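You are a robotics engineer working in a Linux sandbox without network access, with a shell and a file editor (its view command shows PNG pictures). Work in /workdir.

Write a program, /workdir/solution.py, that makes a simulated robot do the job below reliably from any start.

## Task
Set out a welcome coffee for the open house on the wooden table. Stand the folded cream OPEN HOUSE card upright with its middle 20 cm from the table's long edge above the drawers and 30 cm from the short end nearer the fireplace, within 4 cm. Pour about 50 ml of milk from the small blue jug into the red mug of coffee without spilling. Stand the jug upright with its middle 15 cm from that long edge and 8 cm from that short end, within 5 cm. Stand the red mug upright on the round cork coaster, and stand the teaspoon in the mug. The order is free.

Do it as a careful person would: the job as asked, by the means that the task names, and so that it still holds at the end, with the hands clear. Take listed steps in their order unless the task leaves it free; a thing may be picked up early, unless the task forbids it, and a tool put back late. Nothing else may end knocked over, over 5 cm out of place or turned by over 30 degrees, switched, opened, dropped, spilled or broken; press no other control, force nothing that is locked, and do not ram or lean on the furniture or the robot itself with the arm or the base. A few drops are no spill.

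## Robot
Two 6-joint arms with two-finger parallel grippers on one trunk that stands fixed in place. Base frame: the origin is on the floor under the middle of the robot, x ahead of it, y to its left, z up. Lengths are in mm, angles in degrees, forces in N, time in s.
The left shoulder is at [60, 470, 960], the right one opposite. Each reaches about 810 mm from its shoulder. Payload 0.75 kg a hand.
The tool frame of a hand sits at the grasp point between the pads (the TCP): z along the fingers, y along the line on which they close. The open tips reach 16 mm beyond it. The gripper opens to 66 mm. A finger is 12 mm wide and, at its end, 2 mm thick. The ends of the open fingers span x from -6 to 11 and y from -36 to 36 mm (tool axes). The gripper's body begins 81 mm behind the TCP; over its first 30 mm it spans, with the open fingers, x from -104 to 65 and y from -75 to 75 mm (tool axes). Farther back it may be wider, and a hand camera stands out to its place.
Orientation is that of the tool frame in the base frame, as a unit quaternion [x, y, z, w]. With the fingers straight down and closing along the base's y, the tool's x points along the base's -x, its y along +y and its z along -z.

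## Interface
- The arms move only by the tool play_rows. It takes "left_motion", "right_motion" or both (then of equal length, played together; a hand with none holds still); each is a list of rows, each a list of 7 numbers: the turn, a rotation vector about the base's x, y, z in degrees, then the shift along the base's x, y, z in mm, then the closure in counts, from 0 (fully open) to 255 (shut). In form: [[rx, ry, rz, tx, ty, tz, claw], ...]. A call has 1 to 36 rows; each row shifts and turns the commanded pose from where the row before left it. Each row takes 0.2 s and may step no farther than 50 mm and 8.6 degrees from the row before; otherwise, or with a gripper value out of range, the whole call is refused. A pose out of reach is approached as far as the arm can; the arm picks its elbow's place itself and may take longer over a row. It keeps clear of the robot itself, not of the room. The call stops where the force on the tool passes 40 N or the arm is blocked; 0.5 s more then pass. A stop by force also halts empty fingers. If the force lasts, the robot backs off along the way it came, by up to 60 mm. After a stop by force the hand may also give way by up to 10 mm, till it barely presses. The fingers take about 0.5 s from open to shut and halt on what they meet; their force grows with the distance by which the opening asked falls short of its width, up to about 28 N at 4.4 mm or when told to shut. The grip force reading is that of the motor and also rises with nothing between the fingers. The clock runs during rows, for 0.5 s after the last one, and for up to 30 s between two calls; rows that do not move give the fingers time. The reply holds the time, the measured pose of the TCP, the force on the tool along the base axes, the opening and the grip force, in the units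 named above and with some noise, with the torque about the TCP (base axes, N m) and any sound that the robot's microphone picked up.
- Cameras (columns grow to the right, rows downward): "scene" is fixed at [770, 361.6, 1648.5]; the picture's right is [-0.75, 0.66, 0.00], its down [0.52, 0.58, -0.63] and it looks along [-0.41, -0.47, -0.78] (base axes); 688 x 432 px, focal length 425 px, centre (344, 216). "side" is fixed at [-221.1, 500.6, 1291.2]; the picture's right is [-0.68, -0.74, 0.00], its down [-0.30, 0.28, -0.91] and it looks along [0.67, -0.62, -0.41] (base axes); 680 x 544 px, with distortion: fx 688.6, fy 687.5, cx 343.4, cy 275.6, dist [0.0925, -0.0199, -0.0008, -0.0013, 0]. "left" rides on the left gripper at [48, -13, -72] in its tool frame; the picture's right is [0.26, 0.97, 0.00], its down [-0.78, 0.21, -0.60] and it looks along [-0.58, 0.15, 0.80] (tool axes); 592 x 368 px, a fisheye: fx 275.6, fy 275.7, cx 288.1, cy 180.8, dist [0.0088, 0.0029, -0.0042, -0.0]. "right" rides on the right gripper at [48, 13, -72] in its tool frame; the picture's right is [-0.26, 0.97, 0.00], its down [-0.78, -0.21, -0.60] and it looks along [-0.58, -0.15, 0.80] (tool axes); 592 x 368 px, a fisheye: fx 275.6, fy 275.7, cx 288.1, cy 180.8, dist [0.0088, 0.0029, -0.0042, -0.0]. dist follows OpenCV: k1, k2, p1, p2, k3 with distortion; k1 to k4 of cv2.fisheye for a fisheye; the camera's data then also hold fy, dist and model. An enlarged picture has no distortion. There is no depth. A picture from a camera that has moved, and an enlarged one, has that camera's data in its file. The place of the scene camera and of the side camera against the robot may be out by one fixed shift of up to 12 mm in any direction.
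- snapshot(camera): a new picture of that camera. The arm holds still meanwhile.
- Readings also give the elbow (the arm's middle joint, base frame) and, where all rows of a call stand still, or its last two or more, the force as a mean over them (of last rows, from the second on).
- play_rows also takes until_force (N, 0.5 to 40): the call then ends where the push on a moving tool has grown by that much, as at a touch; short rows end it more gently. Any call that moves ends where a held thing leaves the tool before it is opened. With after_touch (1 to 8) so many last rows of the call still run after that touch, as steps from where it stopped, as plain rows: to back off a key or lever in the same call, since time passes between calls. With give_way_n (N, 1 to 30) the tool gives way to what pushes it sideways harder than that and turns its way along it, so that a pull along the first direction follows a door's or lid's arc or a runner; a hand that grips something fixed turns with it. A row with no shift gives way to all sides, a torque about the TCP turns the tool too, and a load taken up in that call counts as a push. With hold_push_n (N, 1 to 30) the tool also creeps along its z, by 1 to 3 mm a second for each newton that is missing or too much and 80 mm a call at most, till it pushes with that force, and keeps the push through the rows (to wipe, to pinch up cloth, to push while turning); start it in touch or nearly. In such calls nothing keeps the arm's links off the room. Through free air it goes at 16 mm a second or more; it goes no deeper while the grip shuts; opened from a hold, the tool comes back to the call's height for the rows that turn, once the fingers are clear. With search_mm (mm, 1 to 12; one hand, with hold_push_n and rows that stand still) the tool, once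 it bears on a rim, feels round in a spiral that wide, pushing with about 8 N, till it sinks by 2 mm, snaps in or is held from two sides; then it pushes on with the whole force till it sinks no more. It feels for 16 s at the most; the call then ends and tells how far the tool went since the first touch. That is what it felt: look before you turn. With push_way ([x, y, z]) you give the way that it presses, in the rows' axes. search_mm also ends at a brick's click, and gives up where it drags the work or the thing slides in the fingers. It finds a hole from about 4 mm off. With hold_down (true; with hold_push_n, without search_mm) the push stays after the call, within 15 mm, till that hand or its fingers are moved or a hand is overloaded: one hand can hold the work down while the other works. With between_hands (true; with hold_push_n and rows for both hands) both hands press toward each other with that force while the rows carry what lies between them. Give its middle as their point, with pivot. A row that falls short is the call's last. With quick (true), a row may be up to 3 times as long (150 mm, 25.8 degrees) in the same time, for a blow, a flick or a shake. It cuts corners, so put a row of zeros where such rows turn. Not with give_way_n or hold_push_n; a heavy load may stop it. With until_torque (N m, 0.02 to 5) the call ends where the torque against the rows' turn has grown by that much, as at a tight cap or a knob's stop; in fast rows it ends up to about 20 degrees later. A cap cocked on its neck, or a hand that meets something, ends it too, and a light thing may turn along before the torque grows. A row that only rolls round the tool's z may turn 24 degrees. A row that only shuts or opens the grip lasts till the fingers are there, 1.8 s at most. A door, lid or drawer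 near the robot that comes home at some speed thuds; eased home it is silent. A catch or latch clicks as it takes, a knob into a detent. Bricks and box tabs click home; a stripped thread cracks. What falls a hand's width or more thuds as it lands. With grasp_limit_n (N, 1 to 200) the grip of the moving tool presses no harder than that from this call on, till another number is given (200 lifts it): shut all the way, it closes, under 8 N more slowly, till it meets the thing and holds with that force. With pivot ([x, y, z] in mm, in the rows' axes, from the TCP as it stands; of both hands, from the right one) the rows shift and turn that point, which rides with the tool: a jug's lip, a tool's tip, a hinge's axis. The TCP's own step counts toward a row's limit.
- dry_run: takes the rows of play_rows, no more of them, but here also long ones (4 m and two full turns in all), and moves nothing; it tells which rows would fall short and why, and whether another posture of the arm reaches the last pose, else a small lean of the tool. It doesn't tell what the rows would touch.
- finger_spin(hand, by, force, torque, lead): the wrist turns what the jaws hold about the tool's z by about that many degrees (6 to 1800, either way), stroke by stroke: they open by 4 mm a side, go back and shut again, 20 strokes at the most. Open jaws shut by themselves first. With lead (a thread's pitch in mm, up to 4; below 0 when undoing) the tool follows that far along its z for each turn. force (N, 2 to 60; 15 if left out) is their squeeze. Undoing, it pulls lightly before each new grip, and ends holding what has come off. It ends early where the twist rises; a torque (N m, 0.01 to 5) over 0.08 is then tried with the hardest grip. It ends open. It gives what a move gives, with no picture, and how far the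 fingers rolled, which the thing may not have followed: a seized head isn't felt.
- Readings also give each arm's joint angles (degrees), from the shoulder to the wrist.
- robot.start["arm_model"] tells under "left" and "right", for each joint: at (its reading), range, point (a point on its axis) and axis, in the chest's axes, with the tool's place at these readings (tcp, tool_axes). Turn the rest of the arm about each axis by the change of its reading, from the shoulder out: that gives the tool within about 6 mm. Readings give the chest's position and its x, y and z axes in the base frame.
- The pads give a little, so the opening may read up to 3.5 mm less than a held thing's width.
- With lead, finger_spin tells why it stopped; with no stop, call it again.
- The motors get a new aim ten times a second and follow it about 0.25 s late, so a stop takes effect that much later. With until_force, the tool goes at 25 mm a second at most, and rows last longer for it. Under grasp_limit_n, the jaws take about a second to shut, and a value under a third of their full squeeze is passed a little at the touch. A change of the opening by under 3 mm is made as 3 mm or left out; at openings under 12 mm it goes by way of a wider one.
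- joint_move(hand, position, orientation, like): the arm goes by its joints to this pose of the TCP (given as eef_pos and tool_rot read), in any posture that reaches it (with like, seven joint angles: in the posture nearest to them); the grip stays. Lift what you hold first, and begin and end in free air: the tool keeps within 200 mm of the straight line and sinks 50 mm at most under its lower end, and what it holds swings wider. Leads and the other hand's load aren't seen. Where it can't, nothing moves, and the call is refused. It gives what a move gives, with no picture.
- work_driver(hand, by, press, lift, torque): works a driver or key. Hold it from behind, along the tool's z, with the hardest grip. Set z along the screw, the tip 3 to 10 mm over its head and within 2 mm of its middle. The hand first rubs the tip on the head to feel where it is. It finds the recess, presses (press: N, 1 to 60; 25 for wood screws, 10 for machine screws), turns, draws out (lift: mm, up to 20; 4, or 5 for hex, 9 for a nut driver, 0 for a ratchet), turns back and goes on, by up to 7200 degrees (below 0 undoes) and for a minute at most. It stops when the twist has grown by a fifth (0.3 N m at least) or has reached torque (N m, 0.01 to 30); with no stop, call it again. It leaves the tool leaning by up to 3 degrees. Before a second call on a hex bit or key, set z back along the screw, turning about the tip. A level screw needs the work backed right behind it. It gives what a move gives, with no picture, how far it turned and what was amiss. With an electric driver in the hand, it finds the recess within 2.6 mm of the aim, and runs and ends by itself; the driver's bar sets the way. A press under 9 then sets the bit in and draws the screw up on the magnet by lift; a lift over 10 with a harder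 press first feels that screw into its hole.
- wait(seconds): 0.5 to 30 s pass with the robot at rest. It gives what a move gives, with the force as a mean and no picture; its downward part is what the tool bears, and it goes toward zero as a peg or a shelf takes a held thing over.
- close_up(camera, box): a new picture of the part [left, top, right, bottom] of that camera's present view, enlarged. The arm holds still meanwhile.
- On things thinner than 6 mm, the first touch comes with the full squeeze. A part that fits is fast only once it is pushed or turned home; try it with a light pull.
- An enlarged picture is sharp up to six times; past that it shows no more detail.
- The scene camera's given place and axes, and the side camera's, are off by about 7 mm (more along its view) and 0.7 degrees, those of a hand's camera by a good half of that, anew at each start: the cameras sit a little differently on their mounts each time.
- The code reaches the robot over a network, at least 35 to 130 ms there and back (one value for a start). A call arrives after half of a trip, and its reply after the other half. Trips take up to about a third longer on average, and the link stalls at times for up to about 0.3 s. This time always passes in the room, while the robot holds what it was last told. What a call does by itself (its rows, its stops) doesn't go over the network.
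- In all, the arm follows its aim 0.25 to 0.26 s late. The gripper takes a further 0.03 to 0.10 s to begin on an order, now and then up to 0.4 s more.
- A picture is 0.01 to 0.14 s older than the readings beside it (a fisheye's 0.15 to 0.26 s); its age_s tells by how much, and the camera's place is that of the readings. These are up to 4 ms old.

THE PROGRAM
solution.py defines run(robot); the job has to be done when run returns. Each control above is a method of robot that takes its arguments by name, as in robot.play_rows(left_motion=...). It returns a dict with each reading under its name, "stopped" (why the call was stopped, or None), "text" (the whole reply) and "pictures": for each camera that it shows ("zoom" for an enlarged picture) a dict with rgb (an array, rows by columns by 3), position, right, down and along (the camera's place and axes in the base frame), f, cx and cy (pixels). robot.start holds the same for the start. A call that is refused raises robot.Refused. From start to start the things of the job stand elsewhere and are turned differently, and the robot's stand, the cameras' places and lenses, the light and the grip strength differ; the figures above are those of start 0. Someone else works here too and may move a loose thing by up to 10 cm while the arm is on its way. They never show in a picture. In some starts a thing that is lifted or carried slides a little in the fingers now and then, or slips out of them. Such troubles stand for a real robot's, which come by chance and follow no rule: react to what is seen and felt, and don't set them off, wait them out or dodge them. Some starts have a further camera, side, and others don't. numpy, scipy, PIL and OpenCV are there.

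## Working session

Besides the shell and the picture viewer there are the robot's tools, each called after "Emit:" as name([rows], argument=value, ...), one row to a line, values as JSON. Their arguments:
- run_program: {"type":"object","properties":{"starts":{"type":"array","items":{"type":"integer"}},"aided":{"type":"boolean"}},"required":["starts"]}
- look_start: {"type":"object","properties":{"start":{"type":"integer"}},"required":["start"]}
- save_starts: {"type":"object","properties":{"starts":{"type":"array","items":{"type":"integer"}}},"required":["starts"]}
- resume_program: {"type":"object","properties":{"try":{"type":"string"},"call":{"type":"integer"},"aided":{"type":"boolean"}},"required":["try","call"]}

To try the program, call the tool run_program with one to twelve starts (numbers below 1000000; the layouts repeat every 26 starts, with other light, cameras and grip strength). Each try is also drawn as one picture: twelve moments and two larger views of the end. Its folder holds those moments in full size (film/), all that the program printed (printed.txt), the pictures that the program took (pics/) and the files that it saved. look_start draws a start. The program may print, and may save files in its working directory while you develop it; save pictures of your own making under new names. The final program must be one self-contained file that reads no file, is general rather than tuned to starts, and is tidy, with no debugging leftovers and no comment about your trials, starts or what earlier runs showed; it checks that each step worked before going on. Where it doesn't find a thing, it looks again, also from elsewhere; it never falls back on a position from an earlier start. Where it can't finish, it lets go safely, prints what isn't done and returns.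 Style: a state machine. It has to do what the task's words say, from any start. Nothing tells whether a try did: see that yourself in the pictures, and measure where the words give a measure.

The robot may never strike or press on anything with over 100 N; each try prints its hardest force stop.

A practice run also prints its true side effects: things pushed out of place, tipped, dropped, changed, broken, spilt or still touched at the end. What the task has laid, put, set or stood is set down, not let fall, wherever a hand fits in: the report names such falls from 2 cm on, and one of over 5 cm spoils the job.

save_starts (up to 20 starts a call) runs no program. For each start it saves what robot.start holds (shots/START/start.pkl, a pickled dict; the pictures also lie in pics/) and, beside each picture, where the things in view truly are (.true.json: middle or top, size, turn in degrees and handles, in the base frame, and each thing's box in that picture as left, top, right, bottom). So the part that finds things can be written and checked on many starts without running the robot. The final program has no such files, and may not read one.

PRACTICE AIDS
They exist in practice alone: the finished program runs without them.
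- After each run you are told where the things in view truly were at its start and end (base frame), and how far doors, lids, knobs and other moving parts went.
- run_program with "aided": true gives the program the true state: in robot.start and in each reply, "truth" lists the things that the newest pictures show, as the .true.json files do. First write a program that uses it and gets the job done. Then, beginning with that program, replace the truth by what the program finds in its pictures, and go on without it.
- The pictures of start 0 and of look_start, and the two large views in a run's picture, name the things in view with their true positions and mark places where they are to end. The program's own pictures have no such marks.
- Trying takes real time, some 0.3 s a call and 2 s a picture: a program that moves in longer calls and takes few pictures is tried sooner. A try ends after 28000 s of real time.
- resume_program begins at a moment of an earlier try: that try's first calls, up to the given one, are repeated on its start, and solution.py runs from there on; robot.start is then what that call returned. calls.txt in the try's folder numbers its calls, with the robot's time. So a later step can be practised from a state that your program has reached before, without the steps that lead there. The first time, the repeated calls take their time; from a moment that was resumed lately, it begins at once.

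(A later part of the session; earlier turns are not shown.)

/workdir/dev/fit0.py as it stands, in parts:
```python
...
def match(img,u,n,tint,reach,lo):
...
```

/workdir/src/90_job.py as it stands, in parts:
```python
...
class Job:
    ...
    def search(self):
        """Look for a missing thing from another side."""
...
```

Emit:
run_program(starts=[532,533,534,535,536,537,538,539,540,541,542,543])

```text
start 532: the program ran to its end; ended at 673 s after 542 calls; force stops 0; side effects: none; picture: runs/040_start532/film.png
truly, at the start (base frame, mm): open house sign middle [482.0, -13.0, 788.0], turned -67.0 degrees; milk jug middle [310.0, 197.0, 810.0], turned 45.0 degrees; mug middle [366.0, 90.0, 807.0], turned -166.0 degrees; coaster top [453.0, 198.0, 766.0], turned 45.0 degrees; teaspoon middle [431.0, 304.0, 767.0], turned 135.0 degrees; coffee mug top [383.0, 95.0, 767.0], turned -166.0 degrees; coaster middle [453.0, 198.0, 763.0], turned 45.0 degrees; sign-in sheet middle [603.0, 377.0, 763.0], its own corners [[428.0, 355.0, 763.0], [581.0, 202.0, 764.0], [779.0, 399.0, 764.0], [626.0, 552.0, 764.0]], 100% lying open; clipboard middle [615.0, 389.0, 769.0], turned 45.0 degrees
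truly, at the end (base frame, mm): open house sign middle [546.0, 117.0, 788.0], turned -75.0 degrees; milk jug middle [350.0, 233.0, 810.0], turned -120.0 degrees; mug middle [457.0, 215.0, 813.0], turned 74.0 degrees; coaster top [453.0, 197.0, 766.0], turned 45.0 degrees; teaspoon middle [450.0, 212.0, 832.0], turned -76.0 degrees; coffee mug top [452.0, 198.0, 773.0], turned 74.0 degrees; sign-in sheet middle [603.0, 377.0, 763.0], its own corners [[428.0, 355.0, 763.0], [581.0, 202.0, 764.0], [779.0, 399.0, 764.0], [626.0, 552.0, 764.0]], 100% lying open
truly, parts that move: clipboard clip turns from -6 (shut) to 28 (open) degrees: -4.5 at the start, -4.5 to -4.5 on the way, -4.5 at the end; left table drawer slides from 0 (shut) to 330 (open) mm: 0 at the start, 0 to 0 on the way, 0 at the end; ink pad lid turns from 0 (shut) to 178 (open) degrees: 178 at the start, 178 to 178 on the way, 178 at the end; red zero key slides from 0 (shut) to 6 (open) mm: -0 at the start, -0 to -0 on the way, -0 at the end; count key slides from 0 (shut) to 6 (open) mm: -0 at the start, -0 to -0 on the way, -0 at the end; tens wheel turns from -10 (shut) to 334 (open) degrees: -0 at the start, -0 to -0 on the way, -0 at the end; ones wheel turns from -10 (shut) to 334 (open) degrees: -0 at the start, -0 to -0 on the way, -0 at the end
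carry: the left arm was stopped: stopped in row 10 (left hand): the held thing left the tool; the commanded pose is now the measured one
The coffee is set out (51 ml of milk poured)

start 533: the program ran to its end; ended at 561 s after 475 calls; force stops 0; side effects: none; picture: runs/040_start533/film.png
truly, at the start (base frame, mm): open house sign middle [598.0, 33.0, 788.0], turned -19.0 degrees; milk jug middle [269.0, 191.0, 810.0], turned 93.0 degrees; mug middle [389.0, 90.0, 807.0], turned -31.0 degrees; coaster top [453.0, 198.0, 766.0], turned 45.0 degrees; teaspoon middle [431.0, 304.0, 767.0], turned 135.0 degrees; coffee mug top [373.0, 99.0, 767.0], turned -31.0 degrees; coaster middle [453.0, 198.0, 763.0], turned 45.0 degrees; sign-in sheet middle [603.0, 377.0, 763.0], its own corners [[428.0, 355.0, 763.0], [581.0, 202.0, 764.0], [779.0, 399.0, 764.0], [626.0, 552.0, 764.0]], 100% lying open; clipboard middle [615.0, 389.0, 769.0], turned 45.0 degrees
truly, at the end (base frame, mm): open house sign middle [546.0, 118.0, 788.0], turned -74.0 degrees; milk jug middle [348.0, 231.0, 810.0], turned -119.0 degrees; mug middle [473.0, 198.0, 813.0], turned 1.0 degrees; coaster top [453.0, 197.0, 766.0], turned 45.0 degrees; teaspoon middle [467.0, 201.0, 832.0], turned -168.0 degrees; coffee mug top [455.0, 198.0, 773.0], turned 1.0 degrees
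truly, parts that move: left table drawer slides from 0 (shut) to 330 (open) mm: 0 at the start, 0 to 0 on the way, 0 at the end; clipboard clip turns from -6 (shut) to 28 (open) degrees: -4.5 at the start, -4.5 to -4.5 on the way, -4.5 at the end; ink pad lid turns from 0 (shut) to 178 (open) degrees: 178 at the start, 178 to 178 on the way, 178 at the end; red zero key slides from 0 (shut) to 6 (open) mm: -0 at the start, -0 to -0 on the way, -0 at the end; tens wheel turns from -10 (shut) to 334 (open) degrees: -0 at the start, -0 to -0 on the way, -0 at the end; count key slides from 0 (shut) to 6 (open) mm: -0 at the start, -0 to -0 on the way, -0 at the end; ones wheel turns from -10 (shut) to 334 (open) degrees: -0 at the start, -0 to -0 on the way, -0 at the end; left number wheel turns from 0 (shut) to 360 (open) degrees: 0 at the start, 0 to 0 on the way, 0 at the end
The coffee is set out (58 ml of milk poured)

start 534: the program ran to its end; ended at 677 s after 549 calls; force stops 0; side effects: none; picture: runs/040_start534/film.png
truly, at the start (base frame, mm): open house sign middle [569.0, -89.0, 788.0], turned -25.0 degrees; milk jug middle [266.0, 226.0, 810.0], turned 44.0 degrees; mug middle [475.0, 4.0, 807.0], turned -125.0 degrees; coaster top [453.0, 198.0, 766.0], turned 45.0 degrees; teaspoon middle [431.0, 304.0, 767.0], turned 135.0 degrees; coffee mug top [485.0, 18.0, 767.0], turned -125.0 degrees; coaster middle [453.0, 198.0, 763.0], turned 45.0 degrees
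truly, at the end (base frame, mm): open house sign middle [547.0, 107.0, 788.0], turned 59.0 degrees; milk jug middle [347.0, 228.0, 810.0], turned -105.0 degrees; mug middle [472.0, 198.0, 813.0], turned -1.0 degrees; coaster top [453.0, 198.0, 766.0], turned 45.0 degrees; teaspoon middle [459.0, 207.0, 831.0], turned -130.0 degrees; coffee mug top [454.0, 199.0, 773.0], turned -1.0 degrees
truly, parts that move: clipboard clip turns from -6 (shut) to 28 (open) degrees: -4.5 at the start, -4.5 to -4.5 on the way, -4.5 at the end; ink pad lid turns from 0 (shut) to 178 (open) degrees: 178 at the start, 178 to 178 on the way, 178 at the end; left table drawer slides from 0 (shut) to 330 (open) mm: 0 at the start, 0 to 0 on the way, 0 at the end; red zero key slides from 0 (shut) to 6 (open) mm: -0 at the start, -0 to -0 on the way, -0 at the end; count key slides from 0 (shut) to 6 (open) mm: -0 at the start, -0 to -0 on the way, -0 at the end; tens wheel turns from -10 (shut) to 334 (open) degrees: -0 at the start, -0 to -0 on the way, -0 at the end; ones wheel turns from -10 (shut) to 334 (open) degrees: -0 at the start, -0 to -0 on the way, -0 at the end; left number wheel turns from 0 (shut) to 360 (open) degrees: 0 at the start, 0 to 0 on the way, 0 at the end
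The coffee is set out (53 ml of milk poured)

start 535: the program ran to its end; ended at 885 s after 722 calls; force stops 0; side effects: none; picture: runs/040_start535/film.png
truly, at the start (base frame, mm): open house sign middle [549.0, 53.0, 788.0], turned 13.0 degrees; milk jug middle [310.0, 267.0, 810.0], turned 45.0 degrees; mug middle [371.0, 160.0, 807.0], turned 14.0 degrees; coaster top [453.0, 269.0, 766.0], turned 45.0 degrees; teaspoon middle [431.0, 375.0, 767.0], turned 135.0 degrees; coffee mug top [354.0, 156.0, 767.0], turned 14.0 degrees
truly, at the end (base frame, mm): open house sign middle [543.0, 189.0, 788.0], turned 30.0 degrees; milk jug middle [349.0, 299.0, 810.0], turned -104.0 degrees; mug middle [471.0, 272.0, 813.0], turned 15.0 degrees; coaster top [453.0, 269.0, 766.0], turned 45.0 degrees; teaspoon middle [467.0, 271.0, 832.0], turned -164.0 degrees; coffee mug top [453.0, 267.0, 773.0], turned 15.0 degrees; sign-in sheet middle [603.0, 448.0, 763.0], its own corners [[428.0, 426.0, 763.0], [581.0, 273.0, 764.0], [778.0, 470.0, 764.0], [626.0, 623.0, 764.0]], 100% lying open; coaster middle [453.0, 269.0, 763.0], turned 45.0 degrees; clipboard middle [615.0, 460.0, 769.0], turned 45.0 degrees
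truly, parts that move: left table drawer slides from 0 (shut) to 330 (open) mm: 0 at the start, 0 to 0 on the way, 0 at the end; red zero key slides from 0 (shut) to 6 (open) mm: -0 at the start, -0 to -0 on the way, -0 at the end; clipboard clip turns from -6 (shut) to 28 (open) degrees: -4.5 at the start, -4.5 to -4.5 on the way, -4.5 at the end; ink pad lid turns from 0 (shut) to 178 (open) degrees: 178 at the start, 178 to 178 on the way, 178 at the end; count key slides from 0 (shut) to 6 (open) mm: -0 at the start, -0 to -0 on the way, -0 at the end; tens wheel turns from -10 (shut) to 334 (open) degrees: -0 at the start, -0 to -0 on the way, -0 at the end; ones wheel turns from -10 (shut) to 334 (open) degrees: -0 at the start, -0 to -0 on the way, -0 at the end
the jug has slid in the fingers
The coffee is set out (54 ml of milk poured)

start 536: the program ran to its end; ended at 616 s after 517 calls; force stops 0; side effects: none; picture: runs/040_start536/film.png
truly, at the start (base frame, mm): open house sign middle [583.0, 20.0, 788.0], turned -111.0 degrees; milk jug middle [270.0, 182.0, 810.0], turned -149.0 degrees; mug middle [377.0, 69.0, 807.0], turned 127.0 degrees; coaster top [453.0, 198.0, 766.0], turned 45.0 degrees; teaspoon middle [431.0, 304.0, 767.0], turned 135.0 degrees; coffee mug top [388.0, 55.0, 767.0], turned 127.0 degrees; coaster middle [453.0, 198.0, 763.0], turned 45.0 degrees
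truly, at the end (base frame, mm): open house sign middle [545.0, 100.0, 788.0], turned -119.0 degrees; milk jug middle [348.0, 233.0, 810.0], turned -119.0 degrees; mug middle [466.0, 209.0, 813.0], turned 46.0 degrees; coaster top [452.0, 198.0, 766.0], turned 45.0 degrees; teaspoon middle [444.0, 203.0, 831.0], turned -35.0 degrees; coffee mug top [454.0, 196.0, 773.0], turned 46.0 degrees
truly, parts that move: clipboard clip turns from -6 (shut) to 28 (open) degrees: -4.5 at the start, -4.5 to -4.5 on the way, -4.5 at the end; left table drawer slides from 0 (shut) to 330 (open) mm: 0 at the start, 0 to 0 on the way, 0 at the end; ink pad lid turns from 0 (shut) to 178 (open) degrees: 178 at the start, 178 to 178 on the way, 178 at the end; red zero key slides from 0 (shut) to 6 (open) mm: -0 at the start, -0 to -0 on the way, -0 at the end; count key slides from 0 (shut) to 6 (open) mm: -0 at the start, -0 to -0 on the way, -0 at the end; key box lid turns from 0 (shut) to 110 (open) degrees: -0 at the start, -0 to -0 on the way, -0 at the end; left number wheel turns from 0 (shut) to 360 (open) degrees: 0 at the start, 0 to 0 on the way, 0 at the end; middle number wheel turns from 0 (shut) to 360 (open) degrees: 0 at the start, 0 to 0 on the way, 0 at the end
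The coffee is set out (52 ml of milk poured)

start 537: the program ran to its end; ended at 710 s after 573 calls; force stops 0; side effects: none; picture: runs/040_start537/film.png
truly, at the start (base frame, mm): open house sign middle [487.0, -23.0, 788.0], turned -145.0 degrees; milk jug middle [302.0, 200.0, 810.0], turned 45.0 degrees; mug middle [376.0, 88.0, 807.0], turned -30.0 degrees; coaster top [453.0, 198.0, 766.0], turned 45.0 degrees; teaspoon middle [431.0, 304.0, 767.0], turned 135.0 degrees; coffee mug top [361.0, 98.0, 767.0], turned -30.0 degrees; coaster middle [453.0, 198.0, 763.0], turned 45.0 degrees
truly, at the end (base frame, mm): open house sign middle [547.0, 119.0, 788.0], turned -30.0 degrees; milk jug middle [356.0, 230.0, 810.0], turned -105.0 degrees; mug middle [471.0, 197.0, 813.0], turned 1.0 degrees; coaster top [453.0, 198.0, 766.0], turned 45.0 degrees; teaspoon middle [464.0, 200.0, 831.0], turned -154.0 degrees; coffee mug top [453.0, 197.0, 773.0], turned 1.0 degrees
truly, parts that move: left table drawer slides from 0 (shut) to 330 (open) mm: 0 at the start, 0 to 0 on the way, 0 at the end; clipboard clip turns from -6 (shut) to 28 (open) degrees: -4.5 at the start, -4.5 to -4.5 on the way, -4.5 at the end; ink pad lid turns from 0 (shut) to 178 (open) degrees: 178 at the start, 178 to 178 on the way, 178 at the end; red zero key slides from 0 (shut) to 6 (open) mm: -0 at the start, -0 to -0 on the way, -0 at the end; count key slides from 0 (shut) to 6 (open) mm: -0 at the start, -0 to -0 on the way, -0 at the end; middle number wheel turns from 0 (shut) to 360 (open) degrees: 0 at the start, 0 to 0 on the way, 0 at the end; left number wheel turns from 0 (shut) to 360 (open) degrees: 0 at the start, 0 to 0 on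 the way, 0 at the end; ones wheel turns from -10 (shut) to 334 (open) degrees: -0 at the start, -0 to -0 on the way, -0 at the end
The coffee is set out (52 ml of milk poured)

start 538: the program ran to its end; ended at 692 s after 541 calls; force stops 0; side effects: none; picture: runs/040_start538/film.png
truly, at the start (base frame, mm): open house sign middle [564.0, -1.0, 788.0], turned 0.0 degrees; milk jug middle [268.0, 192.0, 810.0], turned 109.0 degrees; mug middle [369.0, 69.0, 807.0], turned -28.0 degrees; coaster top [453.0, 198.0, 766.0], turned 45.0 degrees; teaspoon middle [431.0, 304.0, 767.0], turned 135.0 degrees; coffee mug top [353.0, 77.0, 767.0], turned -28.0 degrees; coaster middle [453.0, 198.0, 763.0], turned 45.0 degrees; sign-in sheet middle [603.0, 377.0, 763.0], its own corners [[428.0, 355.0, 763.0], [581.0, 202.0, 764.0], [778.0, 399.0, 764.0], [626.0, 552.0, 764.0]], 100% lying open; clipboard middle [615.0, 389.0, 769.0], turned 45.0 degrees
truly, at the end (base frame, mm): open house sign middle [545.0, 107.0, 788.0], turned 15.0 degrees; milk jug middle [348.0, 229.0, 810.0], turned -120.0 degrees; mug middle [472.0, 193.0, 813.0], turned -15.0 degrees; coaster top [454.0, 197.0, 766.0], turned 45.0 degrees; teaspoon middle [467.0, 198.0, 832.0], turned 175.0 degrees; coffee mug top [455.0, 197.0, 773.0], turned -15.0 degrees; sign-in sheet middle [603.0, 377.0, 763.0], its own corners [[428.0, 355.0, 763.0], [581.0, 202.0, 764.0], [778.0, 399.0, 764.0], [626.0, 552.0, 764.0]], 100% lying open
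truly, parts that move: clipboard clip turns from -6 (shut) to 28 (open) degrees: -4.5 at the start, -4.5 to -4.5 on the way, -4.5 at the end; left table drawer slides from 0 (shut) to 330 (open) mm: 0 at the start, 0 to 0 on the way, 0 at the end; ink pad lid turns from 0 (shut) to 178 (open) degrees: 178 at the start, 178 to 178 on the way, 178 at the end; red zero key slides from 0 (shut) to 6 (open) mm: -0 at the start, -0 to -0 on the way, -0 at the end; count key slides from 0 (shut) to 6 (open) mm: -0 at the start, -0 to -0 on the way, -0 at the end; tens wheel turns from -10 (shut) to 334 (open) degrees: -0 at the start, -0 to -0 on the way, -0 at the end; ones wheel turns from -10 (shut) to 334 (open) degrees: -0 at the start, -0 to -0 on the way, -0 at the end
The coffee is set out (49 ml of milk poured)

start 539: the program ran to its end; ended at 677 s after 511 calls; force stops 0; side effects: none; picture: runs/040_start539/film.png
truly, at the start (base frame, mm): open house sign middle [600.0, -28.0, 788.0], turned -173.0 degrees; milk jug middle [256.0, 206.0, 810.0], turned 37.0 degrees; mug middle [326.0, 123.0, 807.0], turned 53.0 degrees; coaster top [453.0, 198.0, 766.0], turned 45.0 degrees; teaspoon middle [431.0, 304.0, 767.0], turned 135.0 degrees; coffee mug top [315.0, 109.0, 767.0], turned 53.0 degrees; coaster middle [453.0, 198.0, 763.0], turned 45.0 degrees; sign-in sheet middle [603.0, 377.0, 763.0], its own corners [[428.0, 355.0, 763.0], [581.0, 202.0, 764.0], [779.0, 399.0, 764.0], [626.0, 552.0, 764.0]], 100% lying open; clipboard middle [615.0, 389.0, 769.0], turned 45.0 degrees
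truly, at the end (base frame, mm): open house sign middle [546.0, 129.0, 788.0], turned -150.0 degrees; milk jug middle [349.0, 231.0, 810.0], turned -119.0 degrees; mug middle [465.0, 209.0, 813.0], turned 45.0 degrees; coaster top [453.0, 198.0, 766.0], turned 45.0 degrees; teaspoon middle [461.0, 206.0, 832.0], turned -135.0 degrees; coffee mug top [453.0, 197.0, 773.0], turned 45.0 degrees
truly, parts that move: clipboard clip turns from -6 (shut) to 28 (open) degrees: -4.5 at the start, -4.5 to -4.5 on the way, -4.5 at the end; left table drawer slides from 0 (shut) to 330 (open) mm: 0 at the start, 0 to 0 on the way, 0 at the end; red zero key slides from 0 (shut) to 6 (open) mm: -0 at the start, -0 to -0 on the way, -0 at the end; count key slides from 0 (shut) to 6 (open) mm: -0 at the start, -0 to -0 on the way, -0 at the end; tens wheel turns from -10 (shut) to 334 (open) degrees: -0 at the start, -0 to -0 on the way, -0 at the end; ink pad lid turns from 0 (shut) to 178 (open) degrees: 178 at the start, 178 to 178 on the way, 178 at the end; ones wheel turns from -10 (shut) to 334 (open) degrees: -0 at the start, -0 to -0 on the way, -0 at the end; left number wheel turns from 0 (shut) to 360 (open) degrees: 0 at the start, 0 to 0 on the way, 0 at the end
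things are not where they were
The coffee is set out (52 ml of milk poured)

start 540: the program ran to its end; ended at 760 s after 603 calls; force stops 0; side effects: none; picture: runs/040_start540/film.png
truly, at the start (base frame, mm): open house sign middle [500.0, 13.0, 788.0], turned 158.0 degrees; milk jug middle [266.0, 188.0, 810.0], turned -130.0 degrees; mug middle [358.0, 107.0, 807.0], turned -23.0 degrees; coaster top [453.0, 198.0, 766.0], turned 45.0 degrees; teaspoon middle [431.0, 304.0, 767.0], turned 135.0 degrees; coffee mug top [342.0, 114.0, 767.0], turned -23.0 degrees
truly, at the end (base frame, mm): open house sign middle [546.0, 104.0, 788.0], turned -165.0 degrees; host's table top [1004.0, -57.0, 760.0], turned 45.0 degrees; milk jug middle [349.0, 230.0, 810.0], turned -121.0 degrees; mug middle [473.0, 196.0, 813.0], turned 1.0 degrees; coaster top [453.0, 197.0, 766.0], turned 45.0 degrees; teaspoon middle [466.0, 195.0, 831.0], turned 180.0 degrees; coffee mug top [455.0, 195.0, 773.0], turned 1.0 degrees; sign-in sheet middle [603.0, 377.0, 763.0], its own corners [[428.0, 355.0, 763.0], [581.0, 202.0, 764.0], [779.0, 399.0, 764.0], [626.0, 552.0, 764.0]], 100% lying open
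truly, parts that move: left table drawer slides from 0 (shut) to 330 (open) mm: 0 at the start, 0 to 0 on the way, 0 at the end; clipboard clip turns from -6 (shut) to 28 (open) degrees: -4.5 at the start, -4.5 to -4.5 on the way, -4.5 at the end; ink pad lid turns from 0 (shut) to 178 (open) degrees: 178 at the start, 178 to 178 on the way, 178 at the end; red zero key slides from 0 (shut) to 6 (open) mm: -0 at the start, -0 to -0 on the way, -0 at the end; count key slides from 0 (shut) to 6 (open) mm: -0 at the start, -0 to -0 on the way, -0 at the end; tens wheel turns from -10 (shut) to 334 (open) degrees: -0 at the start, -0 to -0 on the way, -0 at the end; ones wheel turns from -10 (shut) to 334 (open) degrees: -0 at the start, -0 to -0 on the way, -0 at the end
things are not where they were
the jug has slid in the fingers
The coffee is set out (53 ml of milk poured)

start 541: the program ran to its end; ended at 630 s after 512 calls; force stops 0; side effects: none; picture: runs/040_start541/film.png
truly, at the start (base frame, mm): open house sign middle [663.0, 126.0, 788.0], turned -61.0 degrees; host's table top [1039.0, -21.0, 760.0], turned 45.0 degrees; milk jug middle [333.0, 244.0, 810.0], turned 41.0 degrees; mug middle [471.0, 60.0, 807.0], turned -5.0 degrees; coaster top [488.0, 233.0, 766.0], turned 45.0 degrees; teaspoon middle [467.0, 339.0, 767.0], turned 135.0 degrees; coffee mug top [453.0, 62.0, 767.0], turned -5.0 degrees; coaster middle [488.0, 233.0, 763.0], turned 45.0 degrees
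truly, at the end (base frame, mm): open house sign middle [579.0, 156.0, 788.0], turned -60.0 degrees; milk jug middle [382.0, 270.0, 810.0], turned -120.0 degrees; mug middle [502.0, 246.0, 813.0], turned 45.0 degrees; coaster top [489.0, 233.0, 766.0], turned 45.0 degrees; teaspoon middle [495.0, 240.0, 830.0], turned -135.0 degrees; coffee mug top [489.0, 233.0, 773.0], turned 45.0 degrees
truly, parts that move: left table drawer slides from 0 (shut) to 330 (open) mm: 0 at the start, 0 to 0 on the way, 0 at the end; clipboard clip turns from -6 (shut) to 28 (open) degrees: -4.5 at the start, -4.5 to -4.5 on the way, -4.5 at the end; ink pad lid turns from 0 (shut) to 178 (open) degrees: 178 at the start, 178 to 178 on the way, 178 at the end; red zero key slides from 0 (shut) to 6 (open) mm: -0 at the start, -0 to -0 on the way, -0 at the end; count key slides from 0 (shut) to 6 (open) mm: -0 at the start, -0 to -0 on the way, -0 at the end; tens wheel turns from -10 (shut) to 334 (open) degrees: -0 at the start, -0 to -0 on the way, -0 at the end; ones wheel turns from -10 (shut) to 334 (open) degrees: -0 at the start, -0 to -0 on the way, -0 at the end
The coffee is set out (50 ml of milk poured)

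start 542: the program ran to its end; ended at 718 s after 581 calls; force stops 0; side effects: none; picture: runs/040_start542/film.png
truly, at the start (base frame, mm): open house sign middle [560.0, 47.0, 788.0], turned -157.0 degrees; host's table top [1039.0, -21.0, 760.0], turned 45.0 degrees; milk jug middle [314.0, 233.0, 810.0], turned 73.0 degrees; mug middle [414.0, 107.0, 807.0], turned 59.0 degrees; coaster top [488.0, 233.0, 766.0], turned 45.0 degrees; teaspoon middle [467.0, 339.0, 767.0], turned 135.0 degrees; coffee mug top [405.0, 91.0, 767.0], turned 59.0 degrees; coaster middle [488.0, 233.0, 763.0], turned 45.0 degrees; sign-in sheet middle [639.0, 413.0, 763.0], its own corners [[464.0, 391.0, 763.0], [616.0, 238.0, 764.0], [814.0, 435.0, 764.0], [661.0, 588.0, 764.0]], 100% lying open; clipboard middle [651.0, 424.0, 769.0], turned 45.0 degrees
truly, at the end (base frame, mm): open house sign middle [584.0, 141.0, 788.0], turned -165.0 degrees; milk jug middle [383.0, 267.0, 810.0], turned -134.0 degrees; mug middle [499.0, 249.0, 813.0], turned 61.0 degrees; coaster top [489.0, 233.0, 766.0], turned 45.0 degrees; teaspoon middle [500.0, 241.0, 831.0], turned -142.0 degrees; coffee mug top [490.0, 233.0, 773.0], turned 61.0 degrees
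truly, parts that move: clipboard clip turns from -6 (shut) to 28 (open) degrees: -4.5 at the start, -4.5 to -4.5 on the way, -4.5 at the end; left table drawer slides from 0 (shut) to 330 (open) mm: 0 at the start, 0 to 0 on the way, 0 at the end; ink pad lid turns from 0 (shut) to 178 (open) degrees: 178 at the start, 178 to 178 on the way, 178 at the end; red zero key slides from 0 (shut) to 6 (open) mm: -0 at the start, -0 to -0 on the way, -0 at the end; count key slides from 0 (shut) to 6 (open) mm: -0 at the start, -0 to -0 on the way, -0 at the end; tens wheel turns from -10 (shut) to 334 (open) degrees: -0 at the start, -0 to -0 on the way, -0 at the end
The coffee is set out (52 ml of milk poured)

start 543: the program ran to its end; ended at 1007 s after 830 calls; force stops 0; side effects: none; picture: runs/040_start543/film.png
truly, at the start (base frame, mm): open house sign middle [614.0, 80.0, 788.0], turned 120.0 degrees; host's table top [1004.0, 14.0, 760.0], turned 45.0 degrees; milk jug middle [289.0, 284.0, 810.0], turned -51.0 degrees; mug middle [442.0, 84.0, 807.0], turned -13.0 degrees; coaster top [453.0, 269.0, 766.0], turned 45.0 degrees; teaspoon middle [431.0, 375.0, 767.0], turned 135.0 degrees; coffee mug top [424.0, 88.0, 767.0], turned -13.0 degrees; coaster middle [453.0, 269.0, 763.0], turned 45.0 degrees
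truly, at the end (base frame, mm): open house sign middle [547.0, 188.0, 788.0], turned 119.0 degrees; host's table top [1004.0, 14.0, 760.0], turned 45.0 degrees; milk jug middle [351.0, 300.0, 810.0], turned -120.0 degrees; mug middle [468.0, 277.0, 813.0], turned 30.0 degrees; coaster top [452.0, 268.0, 766.0], turned 45.0 degrees; teaspoon middle [566.0, 314.0, 769.0], turned -106.0 degrees; coffee mug top [453.0, 268.0, 773.0], turned 30.0 degrees
truly, parts that move: left table drawer slides from 0 (shut) to 330 (open) mm: 0 at the start, 0 to 0 on the way, 0 at the end; red zero key slides from 0 (shut) to 6 (open) mm: -0 at the start, -0 to -0 on the way, -0 at the end; clipboard clip turns from -6 (shut) to 28 (open) degrees: -4.5 at the start, -4.6 to -4.5 on the way, -4.6 at the end; ink pad lid turns from 0 (shut) to 178 (open) degrees: 178 at the start, 178 to 178 on the way, 178 at the end; tens wheel turns from -10 (shut) to 334 (open) degrees: -0 at the start, -0 to -0 on the way, -0 at the end; count key slides from 0 (shut) to 6 (open) mm: -0 at the start, -0 to -0 on the way, -0 at the end; ones wheel turns from -10 (shut) to 334 (open) degrees: -0 at the start, -0 to -0 on the way, -0 at the end
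carry: the left arm was stopped: stopped in row 5 (left hand): the held thing left the tool; the commanded pose is now the measured one
carry: the left arm was stopped: stopped in row 35 (left hand): the held thing left the tool; the commanded pose is now the measured one
carry: the left arm was stopped: stopped in row 6 (left hand): the held thing left the tool; the commanded pose is now the measured one
things are not where they were
the spoon is not to be found
Not done: the spoon does not stand in the mug (54 ml of milk poured)
```

```bash
cd /workdir
awk '{printf "%s:%s:%s ", $1,$2,substr($4,1,4)} NR%14==0{print ""}' runs/040_start543/calls.txt | sed -n '6,18p'; ls runs/040_start543/pics | head -5; ls runs/040_start543/pics | wc -l; ls runs/040_start543/film
```

```text
71:145.0:snap 72:145.1:clos 73:145.2:clos 74:147.2:play 75:148.2:wait 76:149.4:play 77:150.6:play 78:151.5:play 79:151.6:snap 80:151.7:clos 81:151.7:clos 82:154.2:play 83:155.2:wait 84:156.6:play 
85:157.9:play 86:159.1:play 87:160.3:play 88:161.4:play 89:162.6:play 90:163.6:play 91:163.6:snap 92:163.7:clos 93:163.8:clos 94:165.9:play 95:167.2:play 96:169.4:play 97:170.5:wait 98:171.6:play 
99:172.6:play 100:172.7:snap 101:172.8:clos 102:172.8:clos 103:175.1:play 104:175.8:join 105:177.2:play 106:180.0:play 107:180.9:play 108:181.0:snap 109:181.1:clos 110:181.2:clos 111:187.9:play 112:188.0:clos 
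113:188.0:clos 114:189.7:play 115:196.1:play 116:197.0:play 117:197.1:snap 118:197.2:clos 119:197.2:clos 120:199.4:play 121:200.5:wait 122:201.6:play 123:202.8:play 124:204.0:play 125:205.2:play 126:206.1:play 
127:206.2:snap 128:206.2:clos 129:206.3:clos 130:208.8:play 131:209.9:wait 132:210.9:play 133:210.9:snap 134:211.0:clos 135:211.1:clos 136:213.1:play 137:214.5:play 138:216.7:play 139:217.7:wait 140:218.7:play 
141:218.7:snap 142:218.8:clos 143:218.9:clos 144:221.1:play 145:228.8:play 146:229.6:join 147:231.0:play 148:233.8:play 149:234.8:play 150:234.8:snap 151:234.9:clos 152:235.0:clos 153:235.4:clos 154:235.5:clos 
155:239.6:clos 156:239.6:clos 157:243.6:play 158:243.7:clos 159:243.8:clos 160:275.0:play 161:278.7:play 162:279.7:play 163:279.8:snap 164:279.9:clos 165:279.9:clos 166:282.1:play 167:283.2:wait 168:284.4:play 
169:285.5:play 170:286.7:play 171:287.9:play 172:289.0:play 173:290.2:play 174:291.2:play 175:291.2:snap 176:291.3:clos 177:291.4:clos 178:293.8:play 179:294.9:wait 180:296.1:play 181:297.2:play 182:298.2:play 
183:298.2:snap 184:298.3:clos 185:298.4:clos 186:300.4:play 187:301.4:wait 188:302.6:play 189:304.4:play 190:305.8:play 191:307.7:play 192:308.8:wait 193:309.8:play 194:309.8:snap 195:309.9:clos 196:310.0:clos 
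197:312.6:play 198:314.4:play 199:315.4:play 200:315.4:snap 201:315.5:clos 202:315.6:clos 203:317.9:play 204:319.0:wait 205:320.1:play 206:321.7:play 207:322.8:wait 208:323.9:play 209:325.1:play 210:326.3:play 
211:327.4:play 212:329.2:play 213:330.3:play 214:330.3:snap 215:330.4:clos 216:330.5:clos 217:332.0:play 218:334.8:play 219:335.8:play 220:335.9:snap 221:335.9:clos 222:336.0:clos 223:340.8:play 224:340.9:clos 
225:340.9:clos 226:342.5:play 227:346.2:play 228:347.2:play 229:347.3:snap 230:347.4:clos 231:347.4:clos 232:349.4:play 233:350.5:wait 234:351.7:play 235:352.9:play 236:354.0:play 237:355.2:play 238:356.0:join 
239:357.2:play 240:358.4:play 241:359.3:play 242:359.4:snap 243:359.4:clos 244:359.5:clos 245:362.0:play 246:363.0:wait 247:364.0:play 248:364.1:snap 249:364.1:clos 250:364.2:clos 251:365.9:play 252:367.0:wait 
000_left.json
000_left.png
000_right.json
000_right.png
000_scene.json
830
00_0s.png
01_42s.png
02_81s.png
03_138s.png
04_196s.png
05_306s.png
06_379s.png
07_501s.png
08_595s.png
09_734s.png
10_862s.png
11_1007s.png
```

View /workdir/runs/040_start543/film.png

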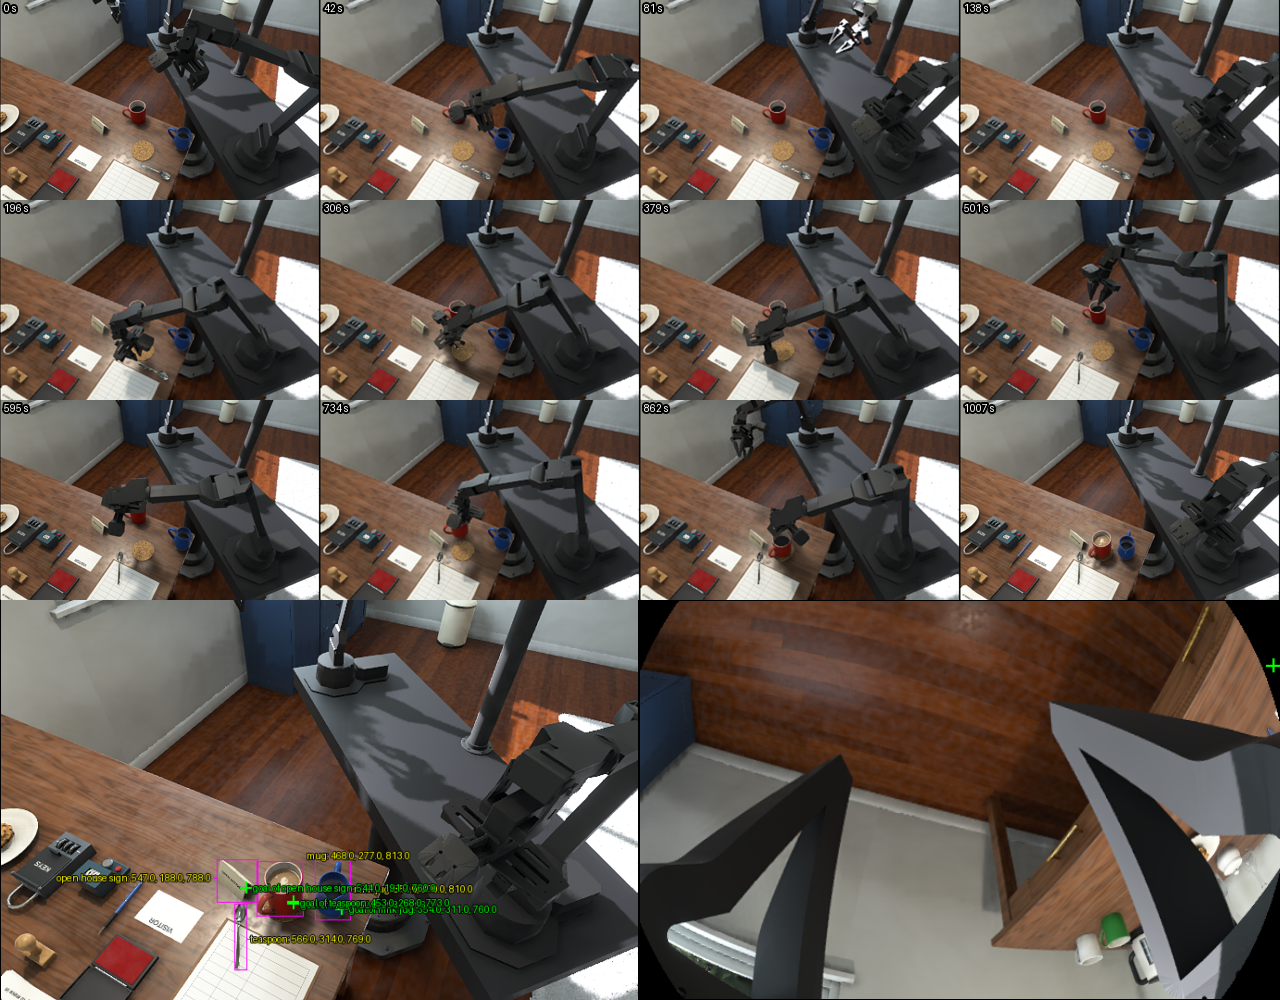

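```bash
cd /workdir; awk '{printf "%s:%s:%s ", $1,$2,substr($4,1,4)} NR%14==0{print ""}' runs/040_start543/calls.txt | sed -n '19,21p'; cd runs/040_start543/pics; ls | grep png | awk -F_ '{printf "%s ", $0}' | sed 's/.png//g' | cut -c1-1700
```

```text
253:368.1:play 254:369.3:play 255:370.5:play 256:371.6:play 257:373.6:play 258:375.0:play 259:377.0:play 260:378.0:wait 261:379.0:play 262:379.0:snap 263:379.1:clos 264:379.2:clos 265:381.4:play 266:383.6:play 
267:384.4:join 268:385.8:play 269:388.6:play 270:389.6:play 271:389.6:snap 272:389.7:clos 273:389.8:clos 274:390.1:clos 275:390.2:clos 276:393.4:clos 277:393.5:clos 278:397.2:play 279:397.2:clos 280:397.3:clos 
281:397.6:clos 282:397.6:clos 283:400.7:clos 284:400.8:clos 285:404.2:play 286:405.2:play 287:405.2:snap 288:405.3:clos 289:405.4:clos 290:405.7:clos 291:405.8:clos 292:409.8:clos 293:409.9:clos 294:410.2:snap 
000_left 000_right 000_scene 000_side 006_zoom 007_zoom 010_left 012_left 016_left 019_left 021_zoom 022_zoom 025_left 026_zoom 027_zoom 032_left 033_zoom 034_zoom 038_left 039_zoom 040_zoom 044_right 047_right 049_right 053_right 054_zoom 055_zoom 059_right 060_zoom 061_zoom 065_right 066_zoom 067_zoom 071_right 072_zoom 073_zoom 076_scene 077_side 078_zoom 080_zoom 081_scene 082_side 088_left 089_zoom 090_zoom 096_left 097_zoom 098_zoom 110_left 111_zoom 112_zoom 120_left 121_zoom 122_zoom 129_left 130_zoom 131_zoom 133_zoom 134_zoom 139_left 140_zoom 141_zoom 149_left 150_zoom 151_zoom 156_left 157_zoom 158_zoom 164_left 165_zoom 166_zoom 175_left 176_zoom 177_zoom 178_zoom 179_zoom 180_zoom 181_zoom 183_zoom 184_zoom 189_left 190_zoom 191_zoom 202_left 203_zoom 204_zoom 210_left 211_zoom 212_zoom 222_left 223_zoom 224_zoom 228_left 229_zoom 230_zoom 243_left 244_zoom 245_zoom 249_left 250_zoom 251_zoom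 254_zoom 255_zoom 259_left 260_zoom 261_zoom 273_left 274_zoom 275_zoom 279_left 280_zoom 281_zoom 294_left 295_zoom 296_zoom 303_left 304_zoom 305_zoom 306_zoom 307_zoom 308_zoom 309_zoom 311_zoom 312_zoom 313_zoom 314_zoom 315_zoom 317_zoom 320_left 321_zoom 322_zoom 323_zoom 324_zoom 325_zoom 326_zoom 327_scene 330_left 331_zoom 332_zoom 338_left 339_zoom 340_zoom 341_zoom 342_zoom 343_zoom 344_zoom 348_left 349_zoom 350_zoom 351_zoom 352_zoom 353_zoom 354_zoom 356_zoom 357_zoom 358_zoom 359_zoom 360_zoom 362_zoom 365_left 366_zoom 367_zoom 368_zoom 369_zoom 370_zoom 371_zoom 372_scene 375_left 376_zoom 377_zoom 378_zoom 379_zoom 380_zoom 381_zoom 384_left 385_zoom 386_zoom 387_zoom 388_zoom 389_zoom 391_zoom 392_scene 395_left 396_zoom 397_zoom 398_zoom 399_zoom 400
```

```bash
cd /workdir; python - <<'E'
import cv2,numpy as np
names='120_left 121_zoom 129_left 130_zoom 164_left 165_zoom 175_left 176_zoom 183_zoom 228_left 229_zoom 254_zoom 294_left 295_zoom 303_left 311_zoom'.split()
ims=[]
for n in names:
    im=cv2.resize(cv2.imread('runs/040_start543/pics/%s.png'%n),(440,280),interpolation=cv2.INTER_AREA); cv2.putText(im,n,(5,20),0,0.6,(0,255,255),2); ims.append(im)
cv2.imwrite('/tmp/b.png',np.vstack([np.hstack(ims[k:k+4]) for k in range(0,16,4)]))
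E
```

```text
(no output)
```

View /tmp/b.png

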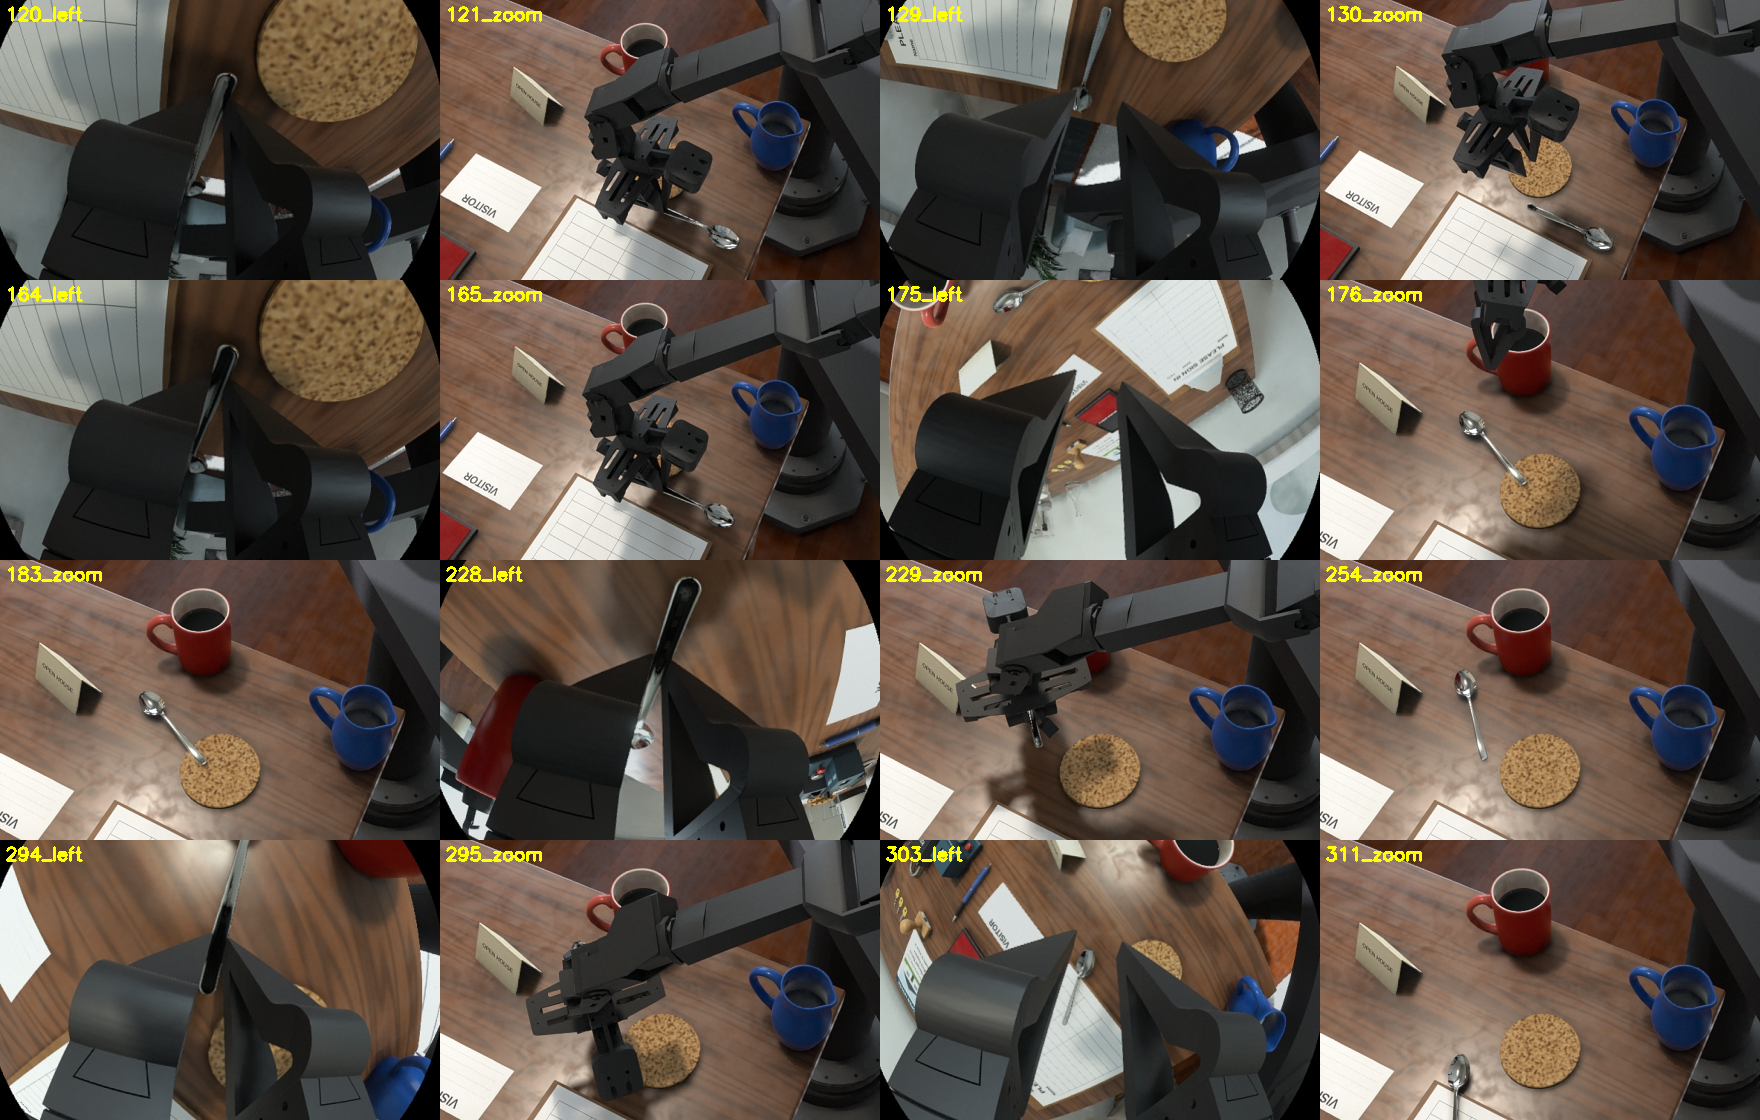

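```bash
cd /workdir; python - <<'E'
import glob,re
N=0
for d in sorted(glob.glob('runs/02[2-9]_*')+glob.glob('runs/030_*')+glob.glob('runs/03[4-8]_*')):
    st='';out=[];N+=1;t0=0;low=''
    for l in open(d+'/log.txt'):
        t=int(re.match(r'\[ *\d+ +(\d+)\]',l).group(1)) if l.startswith('[') else 0
        m=re.search(r'== (\w+) (\w*)',l)
        if m:
            st=m.group(1)+' '+m.group(2)
            if m.group(1)=='lift': t0=t
        if 'TROUBLE' in l and ('left the tool' in l or 'no longer' in l): out.append('%s +%ds'%(st,t-t0))
    if out: print(d[5:],out)
print(N)
E
cat dev/obs.py | head -40; cat dev/replay.py | head -40
```

```text
022_start54 ['carry card +9s']
023_start222 ['lift card +2s']
023_start225 ['carry spoon +7s', 'carry card +18s']
023_start52 ['lift card +2s']
024_start269 ['carry spoon +7s', 'carry mug +21s']
026_start264 ['carry spoon +8s']
026_start284 ['approach mug +67s']
027_start272 ['carry card +8s']
027_start273 ['carry card +9s']
027_start282 ['carry spoon +7s']
027_start286 ['carry mug +10s', 'lift card +3s']
027_start291 ['carry card +21s']
028_start274 ['carry card +18s', 'carry card +9s']
028_start297 ['carry card +12s', 'carry card +48s']
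029_start301 ['lift card +2s']
029_start306 ['lower card +23s', 'carry card +28s']
030_start310 ['carry mug +12s', 'lift card +2s']
030_start311 ['lift card +3s', 'lift card +2s']
030_start312 ['lift card +2s']
030_start316 ['carry card +9s']
034_start326 ['carry mug +12s']
035_start366 ['carry card +15s']
038_start406 ['carry card +9s']
98
import pickle, glob, types, sys, os, cv2, numpy as np
def mod(src='/workdir/src'):
    m=types.ModuleType('m'); exec(''.join(open(f).read() for f in sorted(glob.glob(src+'/*.py'))),m.__dict__); return m
def pics(m,o):
    out=[]
    for d in o['pics']:
        p=m.Picture.__new__(m.Picture); p.camera=m.Placed(d['T']); p.rgb=cv2.imdecode(d['rgb'],1).astype(np.float32); p.free=(cv2.imdecode(d['free'],0)/255).astype(np.float32)
        p.focal,p.centre,p.model,p.dist,p.tints=d['focal'],d['centre'],d['model'],d['dist'],{}; p.refresh(); out.append(p)
    return out
def load(run): return pickle.load(open('/tmp/obs/%s.pkl'%run,'rb'))
def runs(): return sorted(os.path.basename(f)[:-4] for f in glob.glob('/tmp/obs/*.pkl'))
"""replay a recorded try offline: replay(dir, stop) -> module with H.job; solution = current src (+hooks) or the run's own"""
import pickle, types, sys, glob, os, cv2, numpy as np
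class Halt(Exception): pass
class Refused(Exception): pass
def unpack(r):
    r=dict(r); r['pictures']={c:{**d,'rgb':cv2.imdecode(d['rgb'],1)} for c,d in r['pictures'].items()}; return r
def load_calls(d):
    out=[]
    with open(d+'/calls.pkl','rb') as f:
        while True:
            try: out.append(pickle.load(f))
            except EOFError: return out[0] if isinstance(out[0],list) else out
class Fake:
    Refused=Refused
    def __init__(s,calls,stop): s.calls=calls; s.k=0; s.stop=stop; s.start=unpack(calls[0][2])
    def __getattr__(s,control):
        def call(**a):
            if s.k+1>=len(s.calls) or s.stop is not None and s.k>=s.stop: raise Halt('stop at %d'%s.k)
            c,args,reply=s.calls[s.k+1]
            if c!=control or args.get('camera')!=a.get('camera'): raise Halt('diverged at %d: %s %s, recorded %s %s'%(s.k+1,control,a.get('camera'),c,args.get('camera')))
            s.k+=1
            if isinstance(reply,str): raise Refused(reply)
            return unpack(reply)
        return call
def module(d=None):
    src=open(d+'/solution.py').read() if d else ''.join(open(f).read() for f in sorted(glob.glob('/workdir/src/*.py')))+open('/workdir/dev/hooks.py').read()
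    m=types.ModuleType('sol'); sys.modules['sol']=m; os.makedirs('/tmp/rp',exist_ok=True); name='/tmp/rp/sol%d.py'%os.getpid(); open(name,'w').write(src); exec(compile(src,name,'exec'),m.__dict__); return m
def replay(d,stop=None,own=True,dumps=False,prepare=None):
    m=module(d if own else None); m.H.record=False; m.H.dumps=dumps; m.H.out='/tmp/rp'
    m.fake=Fake(load_calls(d),stop)
    if prepare: prepare(m)
    try: m.run(m.fake)
    except Halt as e: print(e); m.tb=e.__traceback__
    return m
def frames(m):
    tb=m.tb; out={}
    while tb: out[tb.tb_frame.f_code.co_name]=tb.tb_frame.f_locals; tb=tb.tb_next
    return out
```

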